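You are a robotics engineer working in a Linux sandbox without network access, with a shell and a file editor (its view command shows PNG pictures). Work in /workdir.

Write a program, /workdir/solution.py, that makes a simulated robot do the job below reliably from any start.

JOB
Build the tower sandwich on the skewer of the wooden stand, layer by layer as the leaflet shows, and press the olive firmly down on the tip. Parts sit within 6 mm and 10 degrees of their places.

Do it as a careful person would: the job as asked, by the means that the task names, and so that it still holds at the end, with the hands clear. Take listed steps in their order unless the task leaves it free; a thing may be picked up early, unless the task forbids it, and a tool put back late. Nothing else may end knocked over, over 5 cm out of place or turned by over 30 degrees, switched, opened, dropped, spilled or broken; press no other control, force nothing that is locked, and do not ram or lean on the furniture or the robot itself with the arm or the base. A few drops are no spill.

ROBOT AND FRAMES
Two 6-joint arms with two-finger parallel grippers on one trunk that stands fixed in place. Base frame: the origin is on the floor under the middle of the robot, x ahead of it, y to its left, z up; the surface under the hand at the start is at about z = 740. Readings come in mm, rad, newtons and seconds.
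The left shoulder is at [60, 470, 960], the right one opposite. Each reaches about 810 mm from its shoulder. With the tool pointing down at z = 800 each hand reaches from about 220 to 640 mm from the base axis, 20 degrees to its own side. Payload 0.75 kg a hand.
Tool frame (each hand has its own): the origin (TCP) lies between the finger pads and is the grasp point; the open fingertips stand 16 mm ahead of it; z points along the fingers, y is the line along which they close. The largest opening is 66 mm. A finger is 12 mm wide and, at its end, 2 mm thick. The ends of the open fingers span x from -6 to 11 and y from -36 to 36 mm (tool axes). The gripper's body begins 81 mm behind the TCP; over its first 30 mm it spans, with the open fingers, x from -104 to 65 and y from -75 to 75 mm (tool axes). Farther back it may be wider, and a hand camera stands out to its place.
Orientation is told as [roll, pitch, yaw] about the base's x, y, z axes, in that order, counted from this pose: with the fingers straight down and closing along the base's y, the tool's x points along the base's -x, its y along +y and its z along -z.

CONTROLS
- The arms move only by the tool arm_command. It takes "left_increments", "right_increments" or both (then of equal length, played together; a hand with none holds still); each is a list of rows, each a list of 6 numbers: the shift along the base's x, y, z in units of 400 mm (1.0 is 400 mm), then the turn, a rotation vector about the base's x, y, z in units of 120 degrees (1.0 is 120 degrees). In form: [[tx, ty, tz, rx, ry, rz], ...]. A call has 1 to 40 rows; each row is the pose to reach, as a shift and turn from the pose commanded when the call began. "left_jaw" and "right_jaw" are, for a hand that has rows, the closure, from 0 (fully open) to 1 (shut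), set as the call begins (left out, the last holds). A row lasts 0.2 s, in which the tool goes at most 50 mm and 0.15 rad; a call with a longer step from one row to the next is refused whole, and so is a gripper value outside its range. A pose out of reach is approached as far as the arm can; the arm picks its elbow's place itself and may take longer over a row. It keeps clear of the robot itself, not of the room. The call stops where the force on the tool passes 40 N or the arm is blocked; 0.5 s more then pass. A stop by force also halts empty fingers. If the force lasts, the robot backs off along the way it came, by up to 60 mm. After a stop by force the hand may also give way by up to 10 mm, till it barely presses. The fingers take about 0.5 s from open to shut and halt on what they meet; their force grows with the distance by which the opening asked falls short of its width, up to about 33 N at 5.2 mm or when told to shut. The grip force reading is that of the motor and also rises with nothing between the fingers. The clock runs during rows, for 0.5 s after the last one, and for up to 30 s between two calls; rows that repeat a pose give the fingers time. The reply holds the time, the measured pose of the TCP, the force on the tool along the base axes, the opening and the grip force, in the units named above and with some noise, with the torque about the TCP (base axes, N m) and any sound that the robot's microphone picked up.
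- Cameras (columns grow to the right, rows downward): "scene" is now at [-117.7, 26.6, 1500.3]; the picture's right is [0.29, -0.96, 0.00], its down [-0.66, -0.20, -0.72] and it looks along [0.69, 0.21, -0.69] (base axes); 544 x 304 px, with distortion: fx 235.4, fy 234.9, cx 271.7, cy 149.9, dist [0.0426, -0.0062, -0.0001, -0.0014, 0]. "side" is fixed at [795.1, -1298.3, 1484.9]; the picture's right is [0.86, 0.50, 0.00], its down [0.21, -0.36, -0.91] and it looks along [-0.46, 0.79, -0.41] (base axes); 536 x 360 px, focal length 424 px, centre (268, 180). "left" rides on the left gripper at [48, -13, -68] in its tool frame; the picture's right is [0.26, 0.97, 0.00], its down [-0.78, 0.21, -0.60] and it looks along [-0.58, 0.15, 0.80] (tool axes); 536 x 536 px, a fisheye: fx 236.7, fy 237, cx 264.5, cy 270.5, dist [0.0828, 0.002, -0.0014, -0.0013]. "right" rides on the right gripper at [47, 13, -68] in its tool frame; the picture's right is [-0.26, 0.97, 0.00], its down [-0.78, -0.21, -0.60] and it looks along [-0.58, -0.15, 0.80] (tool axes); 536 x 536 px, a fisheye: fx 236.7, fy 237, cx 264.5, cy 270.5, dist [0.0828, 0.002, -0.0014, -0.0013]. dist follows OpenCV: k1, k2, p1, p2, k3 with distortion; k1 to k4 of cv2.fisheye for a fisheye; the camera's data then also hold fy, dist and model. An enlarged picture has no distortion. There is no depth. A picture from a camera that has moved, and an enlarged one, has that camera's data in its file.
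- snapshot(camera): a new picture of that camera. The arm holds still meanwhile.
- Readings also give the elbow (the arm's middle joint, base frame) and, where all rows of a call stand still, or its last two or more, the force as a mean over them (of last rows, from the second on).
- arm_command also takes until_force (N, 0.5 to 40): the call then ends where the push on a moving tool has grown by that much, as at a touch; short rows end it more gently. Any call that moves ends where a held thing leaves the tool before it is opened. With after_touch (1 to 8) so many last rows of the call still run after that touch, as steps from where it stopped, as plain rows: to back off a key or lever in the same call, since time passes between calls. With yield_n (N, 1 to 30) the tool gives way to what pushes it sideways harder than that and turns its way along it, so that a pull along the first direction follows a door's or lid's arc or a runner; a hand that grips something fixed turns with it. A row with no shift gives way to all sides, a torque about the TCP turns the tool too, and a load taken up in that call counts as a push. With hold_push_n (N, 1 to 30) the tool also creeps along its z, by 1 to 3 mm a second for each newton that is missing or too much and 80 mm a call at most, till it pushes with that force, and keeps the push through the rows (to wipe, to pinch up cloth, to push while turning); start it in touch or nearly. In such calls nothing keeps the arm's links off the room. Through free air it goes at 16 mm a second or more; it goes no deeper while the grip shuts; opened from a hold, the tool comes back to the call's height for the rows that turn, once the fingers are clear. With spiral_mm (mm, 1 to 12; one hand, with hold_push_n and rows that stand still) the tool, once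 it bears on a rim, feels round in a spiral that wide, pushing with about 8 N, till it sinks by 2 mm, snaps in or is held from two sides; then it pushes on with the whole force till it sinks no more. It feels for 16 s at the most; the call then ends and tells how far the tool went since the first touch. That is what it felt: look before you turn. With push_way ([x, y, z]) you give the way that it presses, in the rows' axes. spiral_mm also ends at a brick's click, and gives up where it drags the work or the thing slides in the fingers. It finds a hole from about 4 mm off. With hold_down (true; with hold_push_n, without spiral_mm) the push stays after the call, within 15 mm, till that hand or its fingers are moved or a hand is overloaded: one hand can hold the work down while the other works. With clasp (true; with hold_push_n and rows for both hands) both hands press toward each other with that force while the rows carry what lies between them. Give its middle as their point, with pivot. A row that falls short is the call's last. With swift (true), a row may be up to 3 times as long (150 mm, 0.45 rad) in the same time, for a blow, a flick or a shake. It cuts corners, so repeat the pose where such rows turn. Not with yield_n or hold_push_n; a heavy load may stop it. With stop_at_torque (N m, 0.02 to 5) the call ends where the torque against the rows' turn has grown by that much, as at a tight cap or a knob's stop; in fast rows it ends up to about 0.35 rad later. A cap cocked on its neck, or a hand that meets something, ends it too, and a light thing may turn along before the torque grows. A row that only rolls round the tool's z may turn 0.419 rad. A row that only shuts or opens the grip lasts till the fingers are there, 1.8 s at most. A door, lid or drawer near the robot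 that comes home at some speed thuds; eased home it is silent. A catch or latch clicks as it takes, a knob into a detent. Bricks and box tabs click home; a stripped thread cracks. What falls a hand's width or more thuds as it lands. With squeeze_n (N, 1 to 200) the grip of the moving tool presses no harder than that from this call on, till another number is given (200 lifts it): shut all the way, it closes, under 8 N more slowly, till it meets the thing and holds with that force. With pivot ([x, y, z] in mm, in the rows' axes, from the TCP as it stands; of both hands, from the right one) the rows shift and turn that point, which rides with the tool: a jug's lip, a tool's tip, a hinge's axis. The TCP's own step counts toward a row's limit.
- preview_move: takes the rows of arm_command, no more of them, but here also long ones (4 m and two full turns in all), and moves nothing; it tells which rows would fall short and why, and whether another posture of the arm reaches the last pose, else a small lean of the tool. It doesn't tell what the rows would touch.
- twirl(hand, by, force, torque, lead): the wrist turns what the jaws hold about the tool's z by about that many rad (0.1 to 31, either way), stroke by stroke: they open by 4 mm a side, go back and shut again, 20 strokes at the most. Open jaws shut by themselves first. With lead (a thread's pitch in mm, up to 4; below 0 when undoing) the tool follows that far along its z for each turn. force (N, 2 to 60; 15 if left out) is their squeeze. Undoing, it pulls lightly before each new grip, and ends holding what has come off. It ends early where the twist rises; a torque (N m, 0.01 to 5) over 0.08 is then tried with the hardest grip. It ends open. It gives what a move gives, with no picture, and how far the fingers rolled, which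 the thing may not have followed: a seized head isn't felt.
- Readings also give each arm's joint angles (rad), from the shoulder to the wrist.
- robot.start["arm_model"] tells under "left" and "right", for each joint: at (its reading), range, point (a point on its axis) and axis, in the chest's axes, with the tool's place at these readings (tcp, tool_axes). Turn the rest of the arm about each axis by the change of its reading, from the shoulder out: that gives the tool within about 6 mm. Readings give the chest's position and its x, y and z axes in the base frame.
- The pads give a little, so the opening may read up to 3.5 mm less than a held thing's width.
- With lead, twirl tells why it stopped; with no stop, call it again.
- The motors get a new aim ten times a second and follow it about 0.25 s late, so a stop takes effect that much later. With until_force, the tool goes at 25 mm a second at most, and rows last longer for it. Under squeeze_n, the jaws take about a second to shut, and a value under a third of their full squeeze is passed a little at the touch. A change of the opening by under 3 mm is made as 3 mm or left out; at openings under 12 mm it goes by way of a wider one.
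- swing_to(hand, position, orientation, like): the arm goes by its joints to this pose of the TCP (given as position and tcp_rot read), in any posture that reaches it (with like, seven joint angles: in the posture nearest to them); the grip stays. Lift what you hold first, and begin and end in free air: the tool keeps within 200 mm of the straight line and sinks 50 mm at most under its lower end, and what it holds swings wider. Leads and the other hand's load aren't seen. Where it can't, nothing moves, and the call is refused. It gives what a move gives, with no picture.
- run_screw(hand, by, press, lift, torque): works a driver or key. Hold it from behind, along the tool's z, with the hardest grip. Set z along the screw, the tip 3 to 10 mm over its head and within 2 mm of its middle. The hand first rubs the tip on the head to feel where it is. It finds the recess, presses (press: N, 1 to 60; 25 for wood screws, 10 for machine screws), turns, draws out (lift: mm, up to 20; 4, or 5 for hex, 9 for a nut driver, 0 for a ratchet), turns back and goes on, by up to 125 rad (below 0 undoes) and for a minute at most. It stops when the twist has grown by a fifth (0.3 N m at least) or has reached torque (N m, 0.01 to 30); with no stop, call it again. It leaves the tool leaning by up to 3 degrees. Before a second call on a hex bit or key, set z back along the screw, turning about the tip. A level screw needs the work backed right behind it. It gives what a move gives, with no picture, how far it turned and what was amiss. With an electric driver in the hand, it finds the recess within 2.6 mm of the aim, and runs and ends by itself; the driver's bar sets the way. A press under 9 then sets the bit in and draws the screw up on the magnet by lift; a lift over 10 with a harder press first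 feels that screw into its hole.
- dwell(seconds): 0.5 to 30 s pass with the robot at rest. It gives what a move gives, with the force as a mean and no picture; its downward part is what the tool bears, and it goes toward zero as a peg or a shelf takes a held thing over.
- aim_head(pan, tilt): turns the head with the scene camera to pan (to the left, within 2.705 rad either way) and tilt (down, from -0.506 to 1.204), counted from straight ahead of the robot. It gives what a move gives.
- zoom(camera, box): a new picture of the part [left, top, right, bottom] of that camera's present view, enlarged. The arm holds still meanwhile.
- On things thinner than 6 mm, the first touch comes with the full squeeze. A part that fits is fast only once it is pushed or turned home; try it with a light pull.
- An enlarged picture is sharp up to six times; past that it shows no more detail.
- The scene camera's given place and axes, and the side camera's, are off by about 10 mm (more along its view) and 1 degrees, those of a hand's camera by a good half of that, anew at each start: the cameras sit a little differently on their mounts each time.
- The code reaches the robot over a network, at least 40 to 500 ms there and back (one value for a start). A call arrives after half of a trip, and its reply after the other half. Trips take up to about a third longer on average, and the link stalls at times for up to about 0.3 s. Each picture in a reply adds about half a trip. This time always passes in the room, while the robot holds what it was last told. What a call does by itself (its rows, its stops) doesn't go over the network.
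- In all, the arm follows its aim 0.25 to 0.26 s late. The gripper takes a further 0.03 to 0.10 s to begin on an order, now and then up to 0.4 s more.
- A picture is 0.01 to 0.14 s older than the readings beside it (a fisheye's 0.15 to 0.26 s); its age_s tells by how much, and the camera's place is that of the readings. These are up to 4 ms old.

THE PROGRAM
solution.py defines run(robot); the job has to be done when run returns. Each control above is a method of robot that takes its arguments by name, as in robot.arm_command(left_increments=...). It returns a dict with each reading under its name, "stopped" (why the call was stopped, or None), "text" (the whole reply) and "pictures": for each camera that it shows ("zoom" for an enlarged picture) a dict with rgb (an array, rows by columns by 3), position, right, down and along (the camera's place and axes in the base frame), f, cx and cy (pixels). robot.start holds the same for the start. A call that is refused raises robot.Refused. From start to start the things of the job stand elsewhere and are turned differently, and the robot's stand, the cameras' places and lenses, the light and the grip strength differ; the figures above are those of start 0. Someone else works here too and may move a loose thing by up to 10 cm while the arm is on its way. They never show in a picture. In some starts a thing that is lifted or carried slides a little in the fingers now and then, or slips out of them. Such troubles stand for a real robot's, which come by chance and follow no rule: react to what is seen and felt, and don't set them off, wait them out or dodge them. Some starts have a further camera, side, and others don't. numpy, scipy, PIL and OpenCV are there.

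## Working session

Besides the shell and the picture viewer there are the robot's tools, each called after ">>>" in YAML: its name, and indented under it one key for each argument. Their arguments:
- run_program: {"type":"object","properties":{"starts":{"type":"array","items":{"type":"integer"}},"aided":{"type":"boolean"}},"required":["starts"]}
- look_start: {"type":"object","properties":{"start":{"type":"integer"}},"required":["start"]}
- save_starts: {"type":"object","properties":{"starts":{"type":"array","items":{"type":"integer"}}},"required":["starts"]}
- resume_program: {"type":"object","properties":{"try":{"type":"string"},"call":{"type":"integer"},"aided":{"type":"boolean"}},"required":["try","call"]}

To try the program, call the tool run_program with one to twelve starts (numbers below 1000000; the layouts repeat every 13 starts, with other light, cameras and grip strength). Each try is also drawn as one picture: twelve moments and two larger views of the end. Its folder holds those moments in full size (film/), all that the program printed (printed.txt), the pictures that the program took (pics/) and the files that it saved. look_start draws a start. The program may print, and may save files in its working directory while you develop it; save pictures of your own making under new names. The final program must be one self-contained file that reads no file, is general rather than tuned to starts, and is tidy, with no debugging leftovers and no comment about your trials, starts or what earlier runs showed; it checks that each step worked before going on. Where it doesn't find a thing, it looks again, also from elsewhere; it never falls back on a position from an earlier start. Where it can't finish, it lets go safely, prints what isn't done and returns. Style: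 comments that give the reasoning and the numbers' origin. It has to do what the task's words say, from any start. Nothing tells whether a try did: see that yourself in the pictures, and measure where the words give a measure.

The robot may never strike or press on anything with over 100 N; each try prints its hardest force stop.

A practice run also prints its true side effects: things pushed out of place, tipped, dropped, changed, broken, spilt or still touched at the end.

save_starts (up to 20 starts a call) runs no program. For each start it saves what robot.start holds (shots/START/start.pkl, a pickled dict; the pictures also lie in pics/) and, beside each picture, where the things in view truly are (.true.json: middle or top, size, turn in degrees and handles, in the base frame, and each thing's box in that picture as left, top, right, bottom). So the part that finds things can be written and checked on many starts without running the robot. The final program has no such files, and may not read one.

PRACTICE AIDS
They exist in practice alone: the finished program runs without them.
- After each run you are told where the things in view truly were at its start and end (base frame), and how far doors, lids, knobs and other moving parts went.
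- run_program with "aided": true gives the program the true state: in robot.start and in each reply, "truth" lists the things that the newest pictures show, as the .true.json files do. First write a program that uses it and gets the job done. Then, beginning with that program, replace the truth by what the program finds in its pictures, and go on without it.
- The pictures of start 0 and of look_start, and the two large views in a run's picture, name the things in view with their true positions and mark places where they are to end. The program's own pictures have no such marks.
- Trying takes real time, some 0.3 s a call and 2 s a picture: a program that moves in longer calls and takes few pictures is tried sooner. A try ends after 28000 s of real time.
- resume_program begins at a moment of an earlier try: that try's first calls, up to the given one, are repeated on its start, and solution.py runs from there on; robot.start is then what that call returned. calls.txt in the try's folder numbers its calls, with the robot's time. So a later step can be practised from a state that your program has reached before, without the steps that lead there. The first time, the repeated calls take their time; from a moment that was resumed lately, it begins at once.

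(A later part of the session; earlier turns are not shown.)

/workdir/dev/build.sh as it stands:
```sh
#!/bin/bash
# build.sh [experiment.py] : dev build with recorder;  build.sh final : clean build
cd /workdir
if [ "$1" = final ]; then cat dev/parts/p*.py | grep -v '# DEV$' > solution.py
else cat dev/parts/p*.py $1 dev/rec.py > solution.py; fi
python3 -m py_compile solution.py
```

>>> run_program:
  starts: [621,622,623,624,625,626,627]

```text
start 621: the program ran to its end; ended at 1680 s after 879 calls; force stops 0; side effects: none; picture: runs/041_start621/film.png
truly, at the start (base frame, mm): wooden skewer stand middle [450.0, 190.0, 874.0], turned -90.0 degrees; large toast square middle [581.0, 437.0, 758.0], turned -18.0 degrees; chicken patty middle [544.0, 316.0, 758.0], turned 111.0 degrees; cheddar square middle [440.0, -224.0, 756.0], turned -8.0 degrees; tomato round middle [630.0, -88.0, 753.0], turned -75.0 degrees; large toast square middle [536.0, 575.0, 758.0], turned 160.0 degrees; omelette square middle [423.0, 328.0, 757.0], turned 85.0 degrees; sausage round middle [635.0, -171.0, 752.0], turned -97.0 degrees; tomato round middle [537.0, -111.0, 756.0], turned -111.0 degrees; medium toast square middle [301.0, 583.0, 758.0], turned -31.0 degrees; cheddar square middle [586.0, 16.0, 756.0], turned -169.0 degrees; sausage round middle [465.0, -60.0, 757.0], turned -86.0 degrees; cucumber round middle [321.0, -201.0, 756.0], turned 136.0 degrees; medium toast square middle [448.0, 574.0, 758.0], turned -10.0 degrees; cucumber round middle [438.0, -116.0, 756.0], turned -3.0 degrees; small toast square middle [294.0, 499.0, 756.0], turned -48.0 degrees
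truly, at the end (base frame, mm): wooden skewer stand middle [450.0, 190.0, 874.0], turned -90.0 degrees; large toast square middle [451.0, 191.0, 821.0], turned -90.0 degrees; chicken patty middle [452.0, 190.0, 791.0], turned 160.0 degrees; cheddar square middle [450.0, 191.0, 802.0], turned -88.0 degrees; tomato round middle [450.0, 191.0, 853.0], turned -46.0 degrees; large toast square middle [450.0, 190.0, 778.0], turned 91.0 degrees; omelette square middle [450.0, 191.0, 833.0], turned 1.0 degrees; sausage round middle [450.0, 192.0, 883.0], turned -106.0 degrees; tomato round middle [449.0, 190.0, 811.0], turned 174.0 degrees; medium toast square middle [450.0, 189.0, 863.0], turned 90.0 degrees; cheddar square middle [450.0, 193.0, 874.0], turned 180.0 degrees; sausage round middle [450.0, 191.0, 843.0], turned -58.0 degrees; cucumber round middle [449.0, 192.0, 914.0], turned -147.0 degrees; medium toast square middle [449.0, 192.0, 904.0], turned 90.0 degrees; cucumber round middle [450.0, 191.0, 893.0], turned 46.0 degrees; small toast square middle [451.0, 190.0, 953.0], turned 90.0 degrees
All layers are on the skewer, and the olive has snapped home.
real 1704 s {'arm_command': 1266, 'aim_head': 1, 'dwell': 1, 'snapshot': 85, 'zoom': 236} cpu 108 MB 401

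start 622: the program ran to its end; ended at 1315 s after 756 calls; force stops 0; side effects: none; picture: runs/041_start622/film.png
truly, at the start (base frame, mm): wooden skewer stand middle [404.0, 54.0, 874.0], turned 2.0 degrees; large toast square middle [560.0, 340.0, 758.0], turned -90.0 degrees; chicken patty middle [567.0, 202.0, 758.0], turned 5.0 degrees; cheddar square middle [292.0, -96.0, 753.0], turned -99.0 degrees; tomato round middle [599.0, -317.0, 756.0], turned 106.0 degrees; large toast square middle [582.0, 459.0, 758.0], turned 52.0 degrees; omelette square middle [465.0, 245.0, 757.0], turned -91.0 degrees; sausage round middle [488.0, -230.0, 757.0], turned 149.0 degrees; tomato round middle [408.0, -297.0, 756.0], turned 92.0 degrees; medium toast square middle [381.0, 317.0, 758.0], turned 42.0 degrees; cheddar square middle [666.0, -209.0, 744.0], turned -169.0 degrees; sausage round middle [558.0, -195.0, 757.0], turned -81.0 degrees; cucumber round middle [339.0, -240.0, 756.0], turned 53.0 degrees; medium toast square middle [353.0, 509.0, 758.0], turned 5.0 degrees; cucumber round middle [375.0, -160.0, 756.0], turned -86.0 degrees; small toast square middle [313.0, 189.0, 758.0], turned -62.0 degrees
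truly, at the end (base frame, mm): wooden skewer stand middle [404.0, 54.0, 874.0], turned 2.0 degrees; large toast square middle [403.0, 55.0, 821.0], turned 2.0 degrees; chicken patty middle [404.0, 55.0, 791.0], turned -19.0 degrees; cheddar square middle [402.0, 54.0, 802.0], turned -178.0 degrees; tomato round middle [405.0, 55.0, 853.0], turned 158.0 degrees; large toast square middle [404.0, 54.0, 778.0], turned 91.0 degrees; omelette square middle [403.0, 55.0, 833.0], turned 2.0 degrees; sausage round middle [404.0, 53.0, 843.0], turned -123.0 degrees; tomato round middle [405.0, 56.0, 811.0], turned -25.0 degrees; medium toast square middle [404.0, 55.0, 904.0], turned 1.0 degrees; cheddar square middle [404.0, 54.0, 874.0], turned -89.0 degrees; sausage round middle [405.0, 54.0, 883.0], turned -25.0 degrees; cucumber round middle [404.0, 54.0, 893.0], turned -64.0 degrees; medium toast square middle [404.0, 54.0, 863.0], turned 91.0 degrees; cucumber round middle [403.0, 53.0, 914.0], turned -66.0 degrees; small toast square middle [404.0, 55.0, 953.0], turned 91.0 degrees
All layers are on the skewer, and the olive has snapped home.
real 1300 s {'arm_command': 953, 'aim_head': 0, 'dwell': 0, 'snapshot': 75, 'zoom': 170} cpu 92 MB 394

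start 623: the program ran to its end; ended at 1555 s after 767 calls; force stops 0; side effects: none; picture: runs/041_start623/film.png
truly, at the start (base frame, mm): wooden skewer stand middle [470.0, 19.0, 874.0], turned 9.0 degrees; large toast square middle [758.0, 320.0, 746.0], turned 49.0 degrees; chicken patty middle [640.0, 191.0, 758.0], turned 99.0 degrees; cheddar square middle [477.0, -126.0, 756.0], turned 103.0 degrees; tomato round middle [540.0, -359.0, 756.0], turned -136.0 degrees; large toast square middle [657.0, 431.0, 758.0], turned -119.0 degrees; omelette square middle [529.0, 178.0, 757.0], turned -58.0 degrees; sausage round middle [463.0, -362.0, 757.0], turned -148.0 degrees; tomato round middle [610.0, -210.0, 756.0], turned -91.0 degrees; medium toast square middle [446.0, 278.0, 758.0], turned -97.0 degrees; cheddar square middle [645.0, 70.0, 756.0], turned -180.0 degrees; sausage round middle [680.0, -300.0, 753.0], turned -53.0 degrees; cucumber round middle [534.0, -230.0, 756.0], turned 123.0 degrees; medium toast square middle [513.0, 469.0, 758.0], turned 114.0 degrees; cucumber round middle [399.0, -222.0, 756.0], turned 70.0 degrees; small toast square middle [369.0, 332.0, 758.0], turned 129.0 degrees
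truly, at the end (base frame, mm): wooden skewer stand middle [470.0, 19.0, 874.0], turned 9.0 degrees; large toast square middle [469.0, 19.0, 821.0], turned 9.0 degrees; chicken patty middle [469.0, 18.0, 791.0], turned 137.0 degrees; cheddar square middle [469.0, 19.0, 802.0], turned 99.0 degrees; tomato round middle [469.0, 19.0, 811.0], turned -38.0 degrees; large toast square middle [470.0, 18.0, 778.0], turned 98.0 degrees; omelette square middle [469.0, 19.0, 833.0], turned -172.0 degrees; sausage round middle [470.0, 19.0, 843.0], turned -44.0 degrees; tomato round middle [469.0, 17.0, 853.0], turned -9.0 degrees; medium toast square middle [469.0, 20.0, 863.0], turned -82.0 degrees; cheddar square middle [468.0, 19.0, 874.0], turned 98.0 degrees; sausage round middle [469.0, 20.0, 883.0], turned -34.0 degrees; cucumber round middle [468.0, 19.0, 914.0], turned 85.0 degrees; medium toast square middle [469.0, 20.0, 904.0], turned 98.0 degrees; cucumber round middle [468.0, 19.0, 893.0], turned 156.0 degrees; small toast square middle [469.0, 20.0, 953.0], turned -82.0 degrees
All layers are on the skewer, and the olive has snapped home.
real 1494 s {'arm_command': 1082, 'aim_head': 1, 'dwell': 0, 'snapshot': 85, 'zoom': 226} cpu 91 MB 383

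start 624: the program ran to its end; ended at 1519 s after 923 calls; force stops 0; side effects: none; picture: runs/041_start624/film.png
truly, at the start (base frame, mm): wooden skewer stand middle [515.0, 106.0, 874.0], turned 87.0 degrees; large toast square middle [628.0, 313.0, 758.0], turned -92.0 degrees; chicken patty middle [645.0, 197.0, 758.0], turned 87.0 degrees; cheddar square middle [351.0, -79.0, 756.0], turned 150.0 degrees; tomato round middle [644.0, -289.0, 756.0], turned -111.0 degrees; large toast square middle [674.0, 440.0, 757.0], turned -151.0 degrees; omelette square middle [502.0, 242.0, 757.0], turned 10.0 degrees; sausage round middle [457.0, -296.0, 757.0], turned 160.0 degrees; tomato round middle [683.0, -191.0, 752.0], turned 71.0 degrees; medium toast square middle [367.0, 288.0, 758.0], turned 124.0 degrees; cheddar square middle [629.0, -116.0, 756.0], turned -83.0 degrees; sausage round middle [514.0, -190.0, 757.0], turned -2.0 degrees; cucumber round middle [392.0, -231.0, 756.0], turned 80.0 degrees; medium toast square middle [522.0, 479.0, 758.0], turned -121.0 degrees; cucumber round middle [390.0, -165.0, 756.0], turned 51.0 degrees; small toast square middle [364.0, 208.0, 758.0], turned 119.0 degrees
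truly, at the end (base frame, mm): wooden skewer stand middle [514.0, 106.0, 874.0], turned 87.0 degrees; large toast square middle [513.0, 108.0, 821.0], turned -93.0 degrees; chicken patty middle [514.0, 107.0, 791.0], turned 138.0 degrees; cheddar square middle [514.0, 106.0, 802.0], turned 176.0 degrees; tomato round middle [515.0, 107.0, 811.0], turned -92.0 degrees; large toast square middle [515.0, 107.0, 778.0], turned 87.0 degrees; omelette square middle [512.0, 107.0, 833.0], turned -3.0 degrees; sausage round middle [513.0, 107.0, 883.0], turned 113.0 degrees; tomato round middle [512.0, 107.0, 853.0], turned -13.0 degrees; medium toast square middle [515.0, 107.0, 863.0], turned 178.0 degrees; cheddar square middle [513.0, 107.0, 874.0], turned 177.0 degrees; sausage round middle [513.0, 108.0, 843.0], turned -168.0 degrees; cucumber round middle [514.0, 107.0, 914.0], turned 92.0 degrees; medium toast square middle [514.0, 108.0, 904.0], turned 88.0 degrees; cucumber round middle [514.0, 108.0, 893.0], turned 103.0 degrees; small toast square middle [515.0, 107.0, 953.0], turned 177.0 degrees
All layers are on the skewer, and the olive has snapped home.
real 1587 s {'arm_command': 1198, 'aim_head': 0, 'dwell': 0, 'snapshot': 78, 'zoom': 187} cpu 112 MB 411

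start 625: the program ran to its end; ended at 1429 s after 773 calls; force stops 0; side effects: none; picture: runs/041_start625/film.png
truly, at the start (base frame, mm): wooden skewer stand middle [384.0, 118.0, 874.0], turned -81.0 degrees; large toast square middle [672.0, 383.0, 746.0], turned 153.0 degrees; chicken patty middle [573.0, 295.0, 758.0], turned 19.0 degrees; cheddar square middle [377.0, -94.0, 756.0], turned 174.0 degrees; tomato round middle [588.0, -286.0, 756.0], turned 63.0 degrees; large toast square middle [582.0, 508.0, 758.0], turned -30.0 degrees; omelette square middle [465.0, 245.0, 757.0], turned -91.0 degrees; sausage round middle [497.0, -244.0, 757.0], turned 85.0 degrees; tomato round middle [541.0, -163.0, 756.0], turned -103.0 degrees; medium toast square middle [449.0, 336.0, 758.0], turned -108.0 degrees; cheddar square middle [575.0, 133.0, 756.0], turned -136.0 degrees; sausage round middle [429.0, -257.0, 757.0], turned 173.0 degrees; cucumber round middle [335.0, -239.0, 756.0], turned -141.0 degrees; medium toast square middle [445.0, 519.0, 758.0], turned 51.0 degrees; cucumber round middle [335.0, -166.0, 756.0], turned 122.0 degrees; small toast square middle [296.0, 421.0, 757.0], turned -126.0 degrees
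truly, at the end (base frame, mm): wooden skewer stand middle [384.0, 118.0, 874.0], turned -81.0 degrees; large toast square middle [383.0, 118.0, 821.0], turned -171.0 degrees; chicken patty middle [384.0, 117.0, 791.0], turned -28.0 degrees; cheddar square middle [383.0, 118.0, 874.0], turned 98.0 degrees; tomato round middle [383.0, 119.0, 811.0], turned 175.0 degrees; large toast square middle [384.0, 118.0, 778.0], turned -81.0 degrees; omelette square middle [384.0, 117.0, 833.0], turned 7.0 degrees; sausage round middle [385.0, 119.0, 883.0], turned -156.0 degrees; tomato round middle [383.0, 117.0, 853.0], turned -112.0 degrees; medium toast square middle [384.0, 116.0, 904.0], turned -82.0 degrees; cheddar square middle [385.0, 119.0, 802.0], turned -82.0 degrees; sausage round middle [384.0, 118.0, 843.0], turned 152.0 degrees; cucumber round middle [384.0, 117.0, 893.0], turned 128.0 degrees; medium toast square middle [384.0, 120.0, 863.0], turned 98.0 degrees; cucumber round middle [384.0, 117.0, 914.0], turned 115.0 degrees; small toast square middle [384.0, 118.0, 953.0], turned 8.0 degrees
All layers are on the skewer, and the olive has snapped home.
real 1472 s {'arm_command': 1091, 'aim_head': 0, 'dwell': 0, 'snapshot': 80, 'zoom': 202} cpu 92 MB 397

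start 626: the program ran to its end; ended at 1296 s after 786 calls; force stops 0; side effects: none; picture: runs/041_start626/film.png
truly, at the start (base frame, mm): wooden skewer stand middle [450.0, 90.0, 874.0], turned -90.0 degrees; large toast square middle [705.0, 395.0, 746.0], turned 20.0 degrees; chicken patty middle [573.0, 150.0, 758.0], turned -103.0 degrees; cheddar square middle [294.0, -53.0, 754.0], turned 129.0 degrees; tomato round middle [535.0, -241.0, 756.0], turned 157.0 degrees; large toast square middle [610.0, 513.0, 758.0], turned 53.0 degrees; omelette square middle [449.0, 230.0, 757.0], turned -114.0 degrees; sausage round middle [611.0, -315.0, 757.0], turned 6.0 degrees; tomato round middle [560.0, -160.0, 756.0], turned -91.0 degrees; medium toast square middle [305.0, 372.0, 758.0], turned -100.0 degrees; cheddar square middle [710.0, -192.0, 744.0], turned 87.0 degrees; sausage round middle [364.0, -219.0, 757.0], turned -100.0 degrees; cucumber round middle [419.0, -307.0, 756.0], turned -5.0 degrees; medium toast square middle [475.0, 419.0, 758.0], turned -43.0 degrees; cucumber round middle [375.0, -160.0, 756.0], turned -86.0 degrees; small toast square middle [314.0, 16.0, 758.0], turned -128.0 degrees
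truly, at the end (base frame, mm): wooden skewer stand middle [450.0, 90.0, 874.0], turned -90.0 degrees; large toast square middle [449.0, 88.0, 821.0], turned -1.0 degrees; chicken patty middle [448.0, 91.0, 791.0], turned -38.0 degrees; cheddar square middle [450.0, 90.0, 802.0], turned -180.0 degrees; tomato round middle [449.0, 89.0, 811.0], turned 107.0 degrees; large toast square middle [449.0, 91.0, 778.0], turned 0.0 degrees; omelette square middle [448.0, 90.0, 833.0], turned -89.0 degrees; sausage round middle [451.0, 91.0, 883.0], turned 32.0 degrees; tomato round middle [449.0, 91.0, 853.0], turned -12.0 degrees; medium toast square middle [449.0, 91.0, 904.0], turned -91.0 degrees; cheddar square middle [448.0, 90.0, 874.0], turned 88.0 degrees; sausage round middle [450.0, 91.0, 843.0], turned -158.0 degrees; cucumber round middle [451.0, 89.0, 893.0], turned 68.0 degrees; medium toast square middle [450.0, 90.0, 863.0], turned -92.0 degrees; cucumber round middle [450.0, 90.0, 914.0], turned -36.0 degrees; small toast square middle [450.0, 91.0, 953.0], turned -90.0 degrees
All layers are on the skewer, and the olive has snapped home.
real 1357 s {'arm_command': 1017, 'aim_head': 0, 'dwell': 0, 'snapshot': 75, 'zoom': 165} cpu 94 MB 393

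start 627: the program ran to its end; ended at 1773 s after 839 calls; force stops 0; side effects: none; picture: runs/041_start627/film.png
truly, at the start (base frame, mm): wooden skewer stand middle [450.0, 90.0, 874.0], turned -90.0 degrees; large toast square middle [577.0, 337.0, 758.0], turned 77.0 degrees; chicken patty middle [538.0, 217.0, 758.0], turned 110.0 degrees; cheddar square middle [417.0, -122.0, 756.0], turned 20.0 degrees; tomato round middle [627.0, -171.0, 754.0], turned 88.0 degrees; large toast square middle [507.0, 513.0, 758.0], turned -66.0 degrees; omelette square middle [392.0, 294.0, 757.0], turned 59.0 degrees; sausage round middle [454.0, -263.0, 757.0], turned -123.0 degrees; tomato round middle [554.0, -218.0, 756.0], turned 115.0 degrees; medium toast square middle [306.0, 376.0, 758.0], turned -171.0 degrees; cheddar square middle [542.0, -80.0, 756.0], turned 158.0 degrees; sausage round middle [322.0, -225.0, 757.0], turned 102.0 degrees; cucumber round middle [374.0, -305.0, 756.0], turned 81.0 degrees; medium toast square middle [475.0, 351.0, 758.0], turned -28.0 degrees; cucumber round middle [387.0, -240.0, 756.0], turned -82.0 degrees; small toast square middle [336.0, 115.0, 758.0], turned 12.0 degrees
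truly, at the end (base frame, mm): wooden skewer stand middle [450.0, 90.0, 874.0], turned -90.0 degrees; large toast square middle [450.0, 89.0, 821.0], turned 0.0 degrees; chicken patty middle [450.0, 89.0, 791.0], turned -174.0 degrees; cheddar square middle [451.0, 90.0, 874.0], turned -90.0 degrees; tomato round middle [449.0, 89.0, 853.0], turned 156.0 degrees; large toast square middle [450.0, 91.0, 778.0], turned 0.0 degrees; omelette square middle [450.0, 90.0, 833.0], turned 180.0 degrees; sausage round middle [449.0, 90.0, 883.0], turned 153.0 degrees; tomato round middle [451.0, 92.0, 811.0], turned 60.0 degrees; medium toast square middle [450.0, 90.0, 904.0], turned 1.0 degrees; cheddar square middle [450.0, 90.0, 802.0], turned 90.0 degrees; sausage round middle [450.0, 90.0, 843.0], turned -163.0 degrees; cucumber round middle [448.0, 90.0, 893.0], turned 43.0 degrees; medium toast square middle [449.0, 89.0, 863.0], turned 91.0 degrees; cucumber round middle [449.0, 90.0, 914.0], turned 1.0 degrees; small toast square middle [450.0, 90.0, 953.0], turned 91.0 degrees
All layers are on the skewer, and the olive has snapped home.
real 1776 s {'arm_command': 1321, 'aim_head': 1, 'dwell': 1, 'snapshot': 87, 'zoom': 260} cpu 97 MB 400
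```

```bash
cd /workdir; python3 dev/stats.py 041 | cut -c1-250; grep -h SHOVE runs/041*/log.txt
```

```text
041_start621 agree [60, 59, 132, 124] loc off 4.61@725 misfit 1.62@725 grip 1.72@145 held 0.53@600 slid 6.78@515 tip 0.37@800 1.10@243 thru 1.73@739 down 2.16@309 2.20@408 grown 0.88 1.7 press 8 14 relays 4
041_start622 agree [70, 56, 166, 131] loc off 2.99@710 misfit 0.87@554 grip 1.79@586 held 0.55@658 slid 2.88@210 tip 0.36@687 1.75@687 thru 2.55@626 down 1.52@222 2.04@725 grown 0.88 0.8 press 6 12 relays 0
041_start623 agree [79, 53, 179, 113] loc off 2.62@711 misfit 0.76@499 grip 1.74@716 held 0.59@281 slid 6.90@281 tip 0.43@471 0.86@723 thru 2.05@224 down 1.50@448 2.04@610 grown 0.83 3.0 press 11 14 relays 0
041_start624 agree [63, 73, 142, 154] loc off 2.71@140 misfit 0.94@720 grip 1.95@163 held 0.55@823 slid 1.84@329 tip 0.48@850 1.72@417 thru 2.57@796 down 1.39@179 3.08@250 grown 0.86 2.2 press 7 18 relays 7
041_start625 agree [82, 37, 174, 92] loc off 2.49@721 misfit 1.35@564 grip 3.68@726 held 0.54@666 slid 4.35@446 tip 0.48@635 1.36@732 thru 1.80@517 down 1.21@521 1.56@457 grown 0.84 4.4 press 8 16 relays 0
041_start626 agree [65, 75, 149, 167] loc off 2.50@738 misfit 0.86@455 grip 1.76@273 held 0.54@747 slid 4.22@679 tip 0.34@375 0.86@309 thru 1.87@150 down 2.08@189 2.40@253 grown 0.91 0.6 press 7 18 relays 1
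041_start627 agree [75, 62, 160, 131] loc off 1.66@492 misfit 0.77@687 grip 2.85@497 held 0.52@732 slid 3.46@409 tip 0.43@797 2.21@273 thru 1.79@602 down 1.54@706 2.44@606 grown 0.88 0.5 press 8 18 relays 2
```

```bash
cd /workdir && ls dev/exp*; for f in $(grep -l DROP dev/exp*); do echo "== $f"; cat $f; done | head -90
```

```text
dev/exp_drop.py
dev/exp_lying.py
dev/exp_off.py
dev/exp_pan.py
dev/exp_push.py
dev/exp_push2.py
dev/exp_res.py
dev/exp_shove.py
dev/exp_twist.py
== dev/exp_drop.py


# ---- experiment: let pieces fall on purpose, to practise the recovery
_follow = Arm.follow
_rng = np.random.default_rng()
_count = Counter()
def _dropping(self, path, rest=3, opening=None, **options):
    k = self.held and self.held.kind
    if k and opening is None and len(path) > 1 and not _count[k.name] and _count["all"] < 9:
        mid = (self.tool @ self.held.frame)[:3, 3]
        far = len(path) > 8
        if np.linalg.norm(mid[:2] - JOB.table.stand) > 8 and _rng.random() < (0.12 if not far else 0.3) * (2.5 if is_stout(k) else 1):
            _count[k.name] += 1; _count["all"] += 1
            cut = int(len(path) * _rng.uniform(0.3, 1.0))
            _follow(self, list(path)[:max(cut, 1)], 0)
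            note("DROP", k.name, (self.tool @ self.held.frame)[:3, 3])
            _follow(self, [], 2, min(self.reading("width") + 12, 66)); _follow(self, [], 5, 0)
            return "stopped: dropped on purpose"
    return _follow(self, path, rest, opening, **options)
Arm.follow = _dropping
_init = Job.__init__
def _keep(self, robot):
    global JOB
    _init(self, robot); JOB = self
Job.__init__ = _keep
ATTEMPTS = 7
== dev/exp_lying.py


# ---- experiment: stout pieces are let fall, and fetched again
def fetch(job, kind):
    table = job.table
    for attempt in range(7):
        try:
            job.survey()
            if job.holders():
                job.set_down(job.holders()[0]); continue
            if all(p.kind is not kind for p in table.pieces): job.search()
            pieces = [p for p in table.pieces if p.kind is kind]
            planner = Planner(job.arms, table, kind)
            grip = planner.relay(pieces, planner.direct(pieces))
            if grip.cost >= 100:
                table.pieces = [p for p in table.pieces if p not in pieces]
                raise Trouble("no grip")
            note("LAYER", str(grip.piece), "tilt %.2f" % grip.piece.tilt, grip.piece.axis, grip.arm.side, "lean", grip.lean, "cost %.1f" % grip.cost, "RELAY" * grip.relay)
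            job.take(grip)
            if grip.relay:
                job.set_down(grip.arm); continue
            job.measure_held(grip.arm, swing=True)
            note("found FETCHED", kind.name, attempt)
            return grip.arm
        except (Trouble, ValueError):
            trace()
    note("found FAILED", kind.name)
def run(robot):
    job = Job(robot); job.prepare(); rng = np.random.default_rng()
    for kind in (OLIVE, OLIVE, OLIVE, FRANKFURTER, FRANKFURTER, CHERRY, CHERRY, OLIVE, OLIVE, OLIVE, FRANKFURTER, CHERRY, OLIVE):
        arm = fetch(job, kind)
        if not arm: continue
        for _ in range(300):
            spot = np.array([rng.uniform(380, 620), rng.uniform(-150, 330), rng.uniform(790, 830)])
            tool = pose(turn(2, rng.uniform(-3, 3)) @ turn(1, rng.uniform(0.7, 1.6)), spot) @ np.linalg.inv(arm.held.frame)
            a = arm.angles_for(tool)
            if arm.slack(a) > 0.05 and arm.clearance(job.table.boxes() + BODY, a) > 12 and sideways(job.table.things(), spot).min() > 35:
                try: arm.travel(tool, job.table.boxes())
                except Trouble: trace(); continue
                break
        note("DROP", kind.name, (arm.tool @ arm.held.frame)[:3, 3])
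        arm.held = None; arm.follow([], 3, 50)
```

```bash
cd /workdir && sed -i '/^ATTEMPTS = 7/d' dev/exp_drop.py && dev/build.sh dev/exp_drop.py
```

```text
(no output)
```

>>> run_program:
  starts: [701,702,703,704,705,706]

```text
start 701: the program ran to its end; ended at 2278 s after 1018 calls; force stops 0; side effects: tower tomato on the floor; picture: runs/042_start701/film.png
truly, at the start (base frame, mm): wooden skewer stand middle [470.0, 19.0, 874.0], turned 9.0 degrees; large toast square middle [758.0, 320.0, 746.0], turned 49.0 degrees; chicken patty middle [640.0, 191.0, 758.0], turned 99.0 degrees; cheddar square middle [477.0, -126.0, 756.0], turned 103.0 degrees; tomato round middle [540.0, -359.0, 756.0], turned -136.0 degrees; large toast square middle [657.0, 431.0, 758.0], turned -119.0 degrees; omelette square middle [529.0, 178.0, 757.0], turned -58.0 degrees; sausage round middle [463.0, -362.0, 757.0], turned -148.0 degrees; tomato round middle [610.0, -210.0, 756.0], turned -91.0 degrees; medium toast square middle [446.0, 278.0, 758.0], turned -97.0 degrees; cheddar square middle [645.0, 70.0, 756.0], turned -180.0 degrees; sausage round middle [680.0, -300.0, 753.0], turned -53.0 degrees; cucumber round middle [534.0, -230.0, 756.0], turned 123.0 degrees; medium toast square middle [513.0, 469.0, 758.0], turned 114.0 degrees; cucumber round middle [399.0, -222.0, 756.0], turned 70.0 degrees; small toast square middle [369.0, 332.0, 758.0], turned 129.0 degrees
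truly, at the end (base frame, mm): wooden skewer stand middle [470.0, 19.0, 874.0], turned 9.0 degrees; large toast square middle [469.0, 19.0, 822.0], turned 14.0 degrees; chicken patty middle [469.0, 18.0, 791.0], turned 59.0 degrees; cheddar square middle [470.0, 21.0, 802.0], turned 102.0 degrees; tomato round middle [471.0, 20.0, 811.0], turned -91.0 degrees; large toast square middle [469.0, 18.0, 778.0], turned 10.0 degrees; omelette square middle [469.0, 18.0, 833.0], turned 10.0 degrees; sausage round middle [469.0, 18.0, 844.0], turned 101.0 degrees; medium toast square middle [446.0, 278.0, 758.0], turned -97.0 degrees; cheddar square middle [645.0, 70.0, 756.0], turned -180.0 degrees; sausage round middle [680.0, -300.0, 753.0], turned -53.0 degrees; cucumber round middle [534.0, -230.0, 756.0], turned 123.0 degrees; medium toast square middle [513.0, 469.0, 758.0], turned 114.0 degrees; cucumber round middle [399.0, -222.0, 756.0], turned 70.0 degrees; small toast square middle [369.0, 332.0, 758.0], turned 129.0 degrees; frankfurter piece middle [359.0, 435.0, 760.0], turned -77.0 degrees
Layer 1: the left arm stopped: dropped on purpose.
Layer 6: the left arm stopped: dropped on purpose.
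Layer 7: the right arm stopped: dropped on purpose.
Layer 8: the right arm stopped: dropped on purpose.
Layer 8: no tomato lies where it can be gripped.
Layer 8: no tomato lies where it can be gripped.
Layer 8: no tomato lies where it can be gripped.
Layer 8: no tomato lies where it can be gripped.
Layer 8: no tomato lies where it can be gripped.
Layer 8: no tomato lies where it can be gripped.
Layer 8: no tomato lies where it can be gripped.
Layer 8: no tomato lies where it can be gripped.
Layer 8: no tomato lies where it can be gripped.
Layer 8: no tomato lies where it can be gripped.
Layer 8: no tomato lies where it can be gripped.
Layer 8: no tomato lies where it can be gripped.
Not done: tomato, medium toast, cheddar, sausage, cucumber, medium toast, cucumber, small toast, frankfurter, small toast, cherry tomato, olive, pressing the olive down.
real 2112 s {'arm_command': 1506, 'aim_head': 1, 'dwell': 0, 'snapshot': 311, 'zoom': 135} cpu 155 MB 395

start 702: the program ran to its end; ended at 1627 s after 939 calls; force stops 0; side effects: none; picture: runs/042_start702/film.png
truly, at the start (base frame, mm): wooden skewer stand middle [515.0, 106.0, 874.0], turned 87.0 degrees; large toast square middle [628.0, 313.0, 758.0], turned -92.0 degrees; chicken patty middle [645.0, 197.0, 758.0], turned 87.0 degrees; cheddar square middle [351.0, -79.0, 756.0], turned 150.0 degrees; tomato round middle [644.0, -289.0, 756.0], turned -111.0 degrees; large toast square middle [674.0, 440.0, 757.0], turned -151.0 degrees; omelette square middle [502.0, 242.0, 757.0], turned 10.0 degrees; sausage round middle [457.0, -296.0, 757.0], turned 160.0 degrees; tomato round middle [683.0, -191.0, 752.0], turned 71.0 degrees; medium toast square middle [367.0, 288.0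, 758.0], turned 124.0 degrees; cheddar square middle [629.0, -116.0, 756.0], turned -83.0 degrees; sausage round middle [514.0, -190.0, 757.0], turned -2.0 degrees; cucumber round middle [392.0, -231.0, 756.0], turned 80.0 degrees; medium toast square middle [522.0, 479.0, 758.0], turned -121.0 degrees; cucumber round middle [390.0, -165.0, 756.0], turned 51.0 degrees; small toast square middle [364.0, 208.0, 758.0], turned 119.0 degrees
truly, at the end (base frame, mm): wooden skewer stand middle [521.0, 6.0, 874.0], turned 85.0 degrees; large toast square middle [520.0, 5.0, 821.0], turned -8.0 degrees; chicken patty middle [521.0, 6.0, 791.0], turned 119.0 degrees; cheddar square middle [522.0, 6.0, 802.0], turned -7.0 degrees; tomato round middle [520.0, 5.0, 811.0], turned -139.0 degrees; large toast square middle [522.0, 6.0, 778.0], turned 174.0 degrees; omelette square middle [521.0, 7.0, 833.0], turned -6.0 degrees; sausage round middle [520.0, 7.0, 843.0], turned 133.0 degrees; tomato round middle [520.0, 6.0, 853.0], turned 75.0 degrees; medium toast square middle [521.0, 6.0, 863.0], turned 175.0 degrees; cheddar square middle [521.0, 7.0, 874.0], turned -8.0 degrees; sausage round middle [521.0, 6.0, 883.0], turned -48.0 degrees; cucumber round middle [521.0, 6.0, 914.0], turned -19.0 degrees; medium toast square middle [522.0, 6.0, 904.0], turned -96.0 degrees; cucumber round middle [522.0, 5.0, 893.0], turned 116.0 degrees; small toast square middle [521.0, 6.0, 925.0], turned 173.0 degrees
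Layer 1: the left arm stopped: dropped on purpose.
Layer 3: the right arm stopped: dropped on purpose.
Layer 6: the left arm stopped: dropped on purpose.
Layer 7: the right arm stopped: dropped on purpose.
Layer 9: the left arm stopped: dropped on purpose.
Layer 14: the right arm stopped: dropped on purpose.
Layer 15: the left arm stopped: dropped on purpose.
Layer 16: the left arm stopped: dropped on purpose.
Layer 18: the left arm stopped: dropped on purpose.
All layers are on the skewer, and the olive has snapped home.
real 1771 s {'arm_command': 1353, 'aim_head': 0, 'dwell': 0, 'snapshot': 83, 'zoom': 220} cpu 110 MB 446

start 703: the program ran to its end; ended at 1304 s after 562 calls; force stops 0; side effects: none; picture: runs/042_start703/film.png
truly, at the start (base frame, mm): wooden skewer stand middle [384.0, 118.0, 874.0], turned -81.0 degrees; large toast square middle [672.0, 383.0, 746.0], turned 153.0 degrees; chicken patty middle [573.0, 295.0, 758.0], turned 19.0 degrees; cheddar square middle [377.0, -94.0, 756.0], turned 174.0 degrees; tomato round middle [588.0, -286.0, 756.0], turned 63.0 degrees; large toast square middle [582.0, 508.0, 758.0], turned -30.0 degrees; omelette square middle [465.0, 245.0, 757.0], turned -91.0 degrees; sausage round middle [497.0, -244.0, 757.0], turned 85.0 degrees; tomato round middle [541.0, -163.0, 756.0], turned -103.0 degrees; medium toast square middle [449.0, 336.0, 758.0], turned -108.0 degrees; cheddar square middle [575.0, 133.0, 756.0], turned -136.0 degrees; sausage round middle [429.0, -257.0, 757.0], turned 173.0 degrees; cucumber round middle [335.0, -239.0, 756.0], turned -141.0 degrees; medium toast square middle [445.0, 519.0, 758.0], turned 51.0 degrees; cucumber round middle [335.0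, -166.0, 756.0], turned 122.0 degrees; small toast square middle [296.0, 421.0, 757.0], turned -126.0 degrees
truly, at the end (base frame, mm): wooden skewer stand middle [384.0, 118.0, 874.0], turned -81.0 degrees; large toast square middle [672.0, 383.0, 746.0], turned 153.0 degrees; chicken patty middle [400.0, 165.0, 786.0], turned -28.0 degrees; cheddar square middle [377.0, -94.0, 756.0], turned 174.0 degrees; tomato round middle [588.0, -286.0, 756.0], turned 63.0 degrees; large toast square middle [383.0, 119.0, 778.0], turned -82.0 degrees; omelette square middle [465.0, 245.0, 757.0], turned -91.0 degrees; sausage round middle [497.0, -244.0, 757.0], turned 85.0 degrees; tomato round middle [541.0, -163.0, 756.0], turned -103.0 degrees; medium toast square middle [449.0, 336.0, 758.0], turned -108.0 degrees; cheddar square middle [575.0, 133.0, 756.0], turned -136.0 degrees; sausage round middle [429.0, -257.0, 757.0], turned 173.0 degrees; cucumber round middle [335.0, -239.0, 756.0], turned -141.0 degrees; medium toast square middle [445.0, 519.0, 758.0], turned 51.0 degrees; cucumber round middle [335.0, -166.0, 756.0], turned 122.0 degrees; small toast square middle [296.0, 421.0, 757.0], turned -126.0 degrees
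Layer 1: the left arm stopped: dropped on purpose.
Layer 2: the left arm stopped: dropped on purpose.
Layer 2: the chicken patty doesn't lie as it seemed to.
Layer 2: the chicken patty doesn't lie as it seemed to.
Layer 2: no chicken patty lies where it can be gripped.
Layer 2: no chicken patty lies where it can be gripped.
Layer 2: no chicken patty lies where it can be gripped.
Layer 2: the chicken patty doesn't lie as it seemed to.
Layer 2: the chicken patty isn't where it should be.
Layer 2: no chicken patty lies where it can be gripped.
Layer 2: the chicken patty isn't where it should be.
Layer 2: the chicken patty isn't where it should be.
Layer 2: the chicken patty doesn't lie as it seemed to.
Layer 2: the chicken patty doesn't lie as it seemed to.
Not done: chicken patty, cheddar, tomato, large toast, omelette, sausage, tomato, medium toast, cheddar, sausage, cucumber, medium toast, cucumber, small toast, frankfurter, small toast, cherry tomato, olive, pressing the olive down.
real 1147 s {'arm_command': 740, 'aim_head': 1, 'dwell': 1, 'snapshot': 197, 'zoom': 92} cpu 107 MB 392

start 704: the program ran to its end; ended at 1577 s after 983 calls; force stops 0; side effects: none; picture: runs/042_start704/film.png
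truly, at the start (base frame, mm): wooden skewer stand middle [450.0, 90.0, 874.0], turned -90.0 degrees; large toast square middle [705.0, 395.0, 746.0], turned 20.0 degrees; chicken patty middle [573.0, 150.0, 758.0], turned -103.0 degrees; cheddar square middle [294.0, -53.0, 754.0], turned 129.0 degrees; tomato round middle [535.0, -241.0, 756.0], turned 157.0 degrees; large toast square middle [610.0, 513.0, 758.0], turned 53.0 degrees; omelette square middle [449.0, 230.0, 757.0], turned -114.0 degrees; sausage round middle [611.0, -315.0, 757.0], turned 6.0 degrees; tomato round middle [560.0, -160.0, 756.0], turned -91.0 degrees; medium toast square middle [305.0, 372.0, 758.0], turned -100.0 degrees; cheddar square middle [710.0, -192.0, 744.0], turned 87.0 degrees; sausage round middle [364.0, -219.0, 757.0], turned -100.0 degrees; cucumber round middle [419.0, -307.0, 756.0], turned -5.0 degrees; medium toast square middle [475.0, 419.0, 758.0], turned -43.0 degrees; cucumber round middle [375.0, -160.0, 756.0], turned -86.0 degrees; small toast square middle [314.0, 16.0, 758.0], turned -128.0 degrees
truly, at the end (base frame, mm): wooden skewer stand middle [450.0, 90.0, 874.0], turned -90.0 degrees; large toast square middle [449.0, 90.0, 821.0], turned -2.0 degrees; chicken patty middle [451.0, 91.0, 791.0], turned -30.0 degrees; cheddar square middle [450.0, 92.0, 802.0], turned -92.0 degrees; tomato round middle [449.0, 91.0, 811.0], turned 105.0 degrees; large toast square middle [448.0, 90.0, 778.0], turned 179.0 degrees; omelette square middle [449.0, 89.0, 833.0], turned -90.0 degrees; sausage round middle [448.0, 90.0, 883.0], turned 32.0 degrees; tomato round middle [449.0, 90.0, 853.0], turned 120.0 degrees; medium toast square middle [451.0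, 89.0, 863.0], turned -89.0 degrees; cheddar square middle [449.0, 91.0, 874.0], turned -91.0 degrees; sausage round middle [451.0, 91.0, 843.0], turned -164.0 degrees; cucumber round middle [449.0, 89.0, 914.0], turned 79.0 degrees; medium toast square middle [449.0, 89.0, 904.0], turned -91.0 degrees; cucumber round middle [449.0, 90.0, 893.0], turned -37.0 degrees; small toast square middle [450.0, 90.0, 953.0], turned -90.0 degrees
Layer 1: the left arm stopped: dropped on purpose.
Layer 3: the left arm stopped: dropped on purpose.
Layer 8: the tomato sits awry in the fingers.
Layer 8: the right arm stopped: dropped on purpose.
Layer 9: the left arm stopped: dropped on purpose.
Layer 12: the right arm stopped: dropped on purpose.
Layer 15: the left arm stopped: dropped on purpose.
Layer 16: the left arm stopped: dropped on purpose.
Layer 19: the right arm stopped: dropped on purpose.
Layer 19: the olive can't be gripped as planned.
All layers are on the skewer, and the olive has snapped home.
real 1708 s {'arm_command': 1288, 'aim_head': 1, 'dwell': 1, 'snapshot': 82, 'zoom': 212} cpu 121 MB 446

start 705: the program ran to its end; ended at 1696 s after 927 calls; force stops 0; side effects: none; picture: runs/042_start705/film.png
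truly, at the start (base frame, mm): wooden skewer stand middle [450.0, 90.0, 874.0], turned -90.0 degrees; large toast square middle [577.0, 337.0, 758.0], turned 77.0 degrees; chicken patty middle [538.0, 217.0, 758.0], turned 110.0 degrees; cheddar square middle [417.0, -122.0, 756.0], turned 20.0 degrees; tomato round middle [627.0, -171.0, 754.0], turned 88.0 degrees; large toast square middle [507.0, 513.0, 758.0], turned -66.0 degrees; omelette square middle [392.0, 294.0, 757.0], turned 59.0 degrees; sausage round middle [454.0, -263.0, 757.0], turned -123.0 degrees; tomato round middle [554.0, -218.0, 756.0], turned 115.0 degrees; medium toast square middle [306.0, 376.0, 758.0], turned -171.0 degrees; cheddar square middle [542.0, -80.0, 756.0], turned 158.0 degrees; sausage round middle [322.0, -225.0, 757.0], turned 102.0 degrees; cucumber round middle [374.0, -305.0, 756.0], turned 81.0 degrees; medium toast square middle [475.0, 351.0, 758.0], turned -28.0 degrees; cucumber round middle [387.0, -240.0, 756.0], turned -82.0 degrees; small toast square middle [336.0, 115.0, 758.0], turned 12.0 degrees
truly, at the end (base frame, mm): wooden skewer stand middle [450.0, 90.0, 874.0], turned -90.0 degrees; large toast square middle [449.0, 90.0, 817.0], turned 3.0 degrees; chicken patty middle [494.0, 89.0, 791.0], turned 86.0 degrees; cheddar square middle [449.0, 90.0, 796.0], turned -88.0 degrees; tomato round middle [450.0, 91.0, 850.0], turned 157.0 degrees; large toast square middle [449.0, 90.0, 778.0], turned -179.0 degrees; omelette square middle [450.0, 90.0, 829.0], turned 92.0 degrees; sausage round middle [450.0, 90.0, 882.0], turned -115.0 degrees; tomato round middle [449.0, 89.0, 805.0], turned 109.0 degrees; medium toast square middle [451.0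, 90.0, 861.0], turned 1.0 degrees; cheddar square middle [451.0, 90.0, 873.0], turned 91.0 degrees; sausage round middle [451.0, 90.0, 840.0], turned -160.0 degrees; cucumber round middle [450.0, 90.0, 915.0], turned 170.0 degrees; medium toast square middle [449.0, 90.0, 904.0], turned -175.0 degrees; cucumber round middle [449.0, 90.0, 892.0], turned 13.0 degrees; small toast square middle [449.0, 90.0, 955.0], turned 90.0 degrees
Layer 1: the left arm stopped: dropped on purpose.
Layer 2: the left arm stopped: dropped on purpose.
Layer 3: the right arm stopped: dropped on purpose.
Layer 6: the left arm stopped: dropped on purpose.
Layer 9: the left arm stopped: dropped on purpose.
Layer 11: the right arm stopped: dropped on purpose.
Layer 16: the left arm stopped: dropped on purpose.
Layer 17: the left arm stopped: dropped on purpose.
Layer 18: the left arm stopped: dropped on purpose.
All layers are on the skewer, and the olive has snapped home.
real 1898 s {'arm_command': 1431, 'aim_head': 1, 'dwell': 1, 'snapshot': 89, 'zoom': 258} cpu 111 MB 431

start 706: the program ran to its end; ended at 2901 s after 1483 calls; force stops 0; side effects: none; picture: runs/042_start706/film.png
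truly, at the start (base frame, mm): wooden skewer stand middle [438.0, 41.0, 874.0], turned -91.0 degrees; large toast square middle [677.0, 368.0, 746.0], turned -16.0 degrees; chicken patty middle [568.0, 125.0, 758.0], turned -171.0 degrees; cheddar square middle [291.0, -118.0, 756.0], turned -23.0 degrees; tomato round middle [608.0, -321.0, 754.0], turned 58.0 degrees; large toast square middle [546.0, 339.0, 758.0], turned -113.0 degrees; omelette square middle [468.0, 204.0, 757.0], turned 125.0 degrees; sausage round middle [474.0, -231.0, 757.0], turned -141.0 degrees; tomato round middle [543.0, -211.0, 756.0], turned -92.0 degrees; medium toast square middle [358.0, 284.0, 758.0], turned 104.0 degrees; cheddar square middle [508.0, -113.0, 756.0], turned 87.0 degrees; sausage round middle [430.0, -363.0, 757.0], turned 164.0 degrees; cucumber round middle [357.0, -358.0, 756.0], turned -108.0 degrees; medium toast square middle [345.0, 414.0, 758.0], turned -12.0 degrees; cucumber round middle [383.0, -280.0, 756.0], turned -64.0 degrees; small toast square middle [297.0, 94.0, 758.0], turned -158.0 degrees
truly, at the end (base frame, mm): wooden skewer stand middle [438.0, 41.0, 874.0], turned -91.0 degrees; large toast square middle [437.0, 40.0, 821.0], turned 89.0 degrees; chicken patty middle [438.0, 42.0, 791.0], turned 143.0 degrees; cheddar square middle [437.0, 40.0, 874.0], turned -91.0 degrees; tomato round middle [439.0, 41.0, 811.0], turned 82.0 degrees; large toast square middle [438.0, 41.0, 778.0], turned 179.0 degrees; omelette square middle [437.0, 42.0, 833.0], turned 90.0 degrees; sausage round middle [437.0, 40.0, 843.0], turned -75.0 degrees; tomato round middle [437.0, 41.0, 853.0], turned -34.0 degrees; medium toast square middle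 [437.0, 42.0, 904.0], turned 180.0 degrees; cheddar square middle [437.0, 41.0, 802.0], turned 178.0 degrees; sausage round middle [438.0, 41.0, 883.0], turned -28.0 degrees; cucumber round middle [438.0, 42.0, 893.0], turned 3.0 degrees; medium toast square middle [437.0, 41.0, 863.0], turned 179.0 degrees; cucumber round middle [439.0, 41.0, 914.0], turned 168.0 degrees; small toast square middle [437.0, 41.0, 954.0], turned -91.0 degrees
Layer 2: the left arm stopped: dropped on purpose.
Layer 3: the right arm stopped: dropped on purpose.
Layer 5: the left arm stopped: dropped on purpose.
Layer 7: the right arm stopped: dropped on purpose.
Layer 9: the left arm stopped: dropped on purpose.
Layer 11: the sausage sits awry in the fingers.
Layer 12: the right arm stopped: dropped on purpose.
Layer 16: the left arm stopped: dropped on purpose.
Layer 17: the left arm stopped: dropped on purpose.
Layer 18: the right arm stopped: dropped on purpose.
Layer 18: the right arm stopped in row 4 (right hand): the held thing left the tool; the commanded pose is now the measured one.
Layer 18: no cherry tomato lies where it can be gripped.
Layer 18: no cherry tomato lies where it can be gripped.
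Layer 18: no cherry tomato lies where it can be gripped.
Layer 18: no cherry tomato lies where it can be gripped.
Layer 18: no cherry tomato lies where it can be gripped.
Layer 18: no cherry tomato lies where it can be gripped.
Layer 18: no cherry tomato lies where it can be gripped.
Layer 18: no cherry tomato lies where it can be gripped.
Layer 18: no cherry tomato lies where it can be gripped.
Layer 18: no cherry tomato lies where it can be gripped.
Layer 18: no cherry tomato lies where it can be gripped.
Not done: cherry tomato, olive, pressing the olive down.
real 2772 s {'arm_command': 2034, 'aim_head': 1, 'dwell': 1, 'snapshot': 281, 'zoom': 249} cpu 205 MB 474
```

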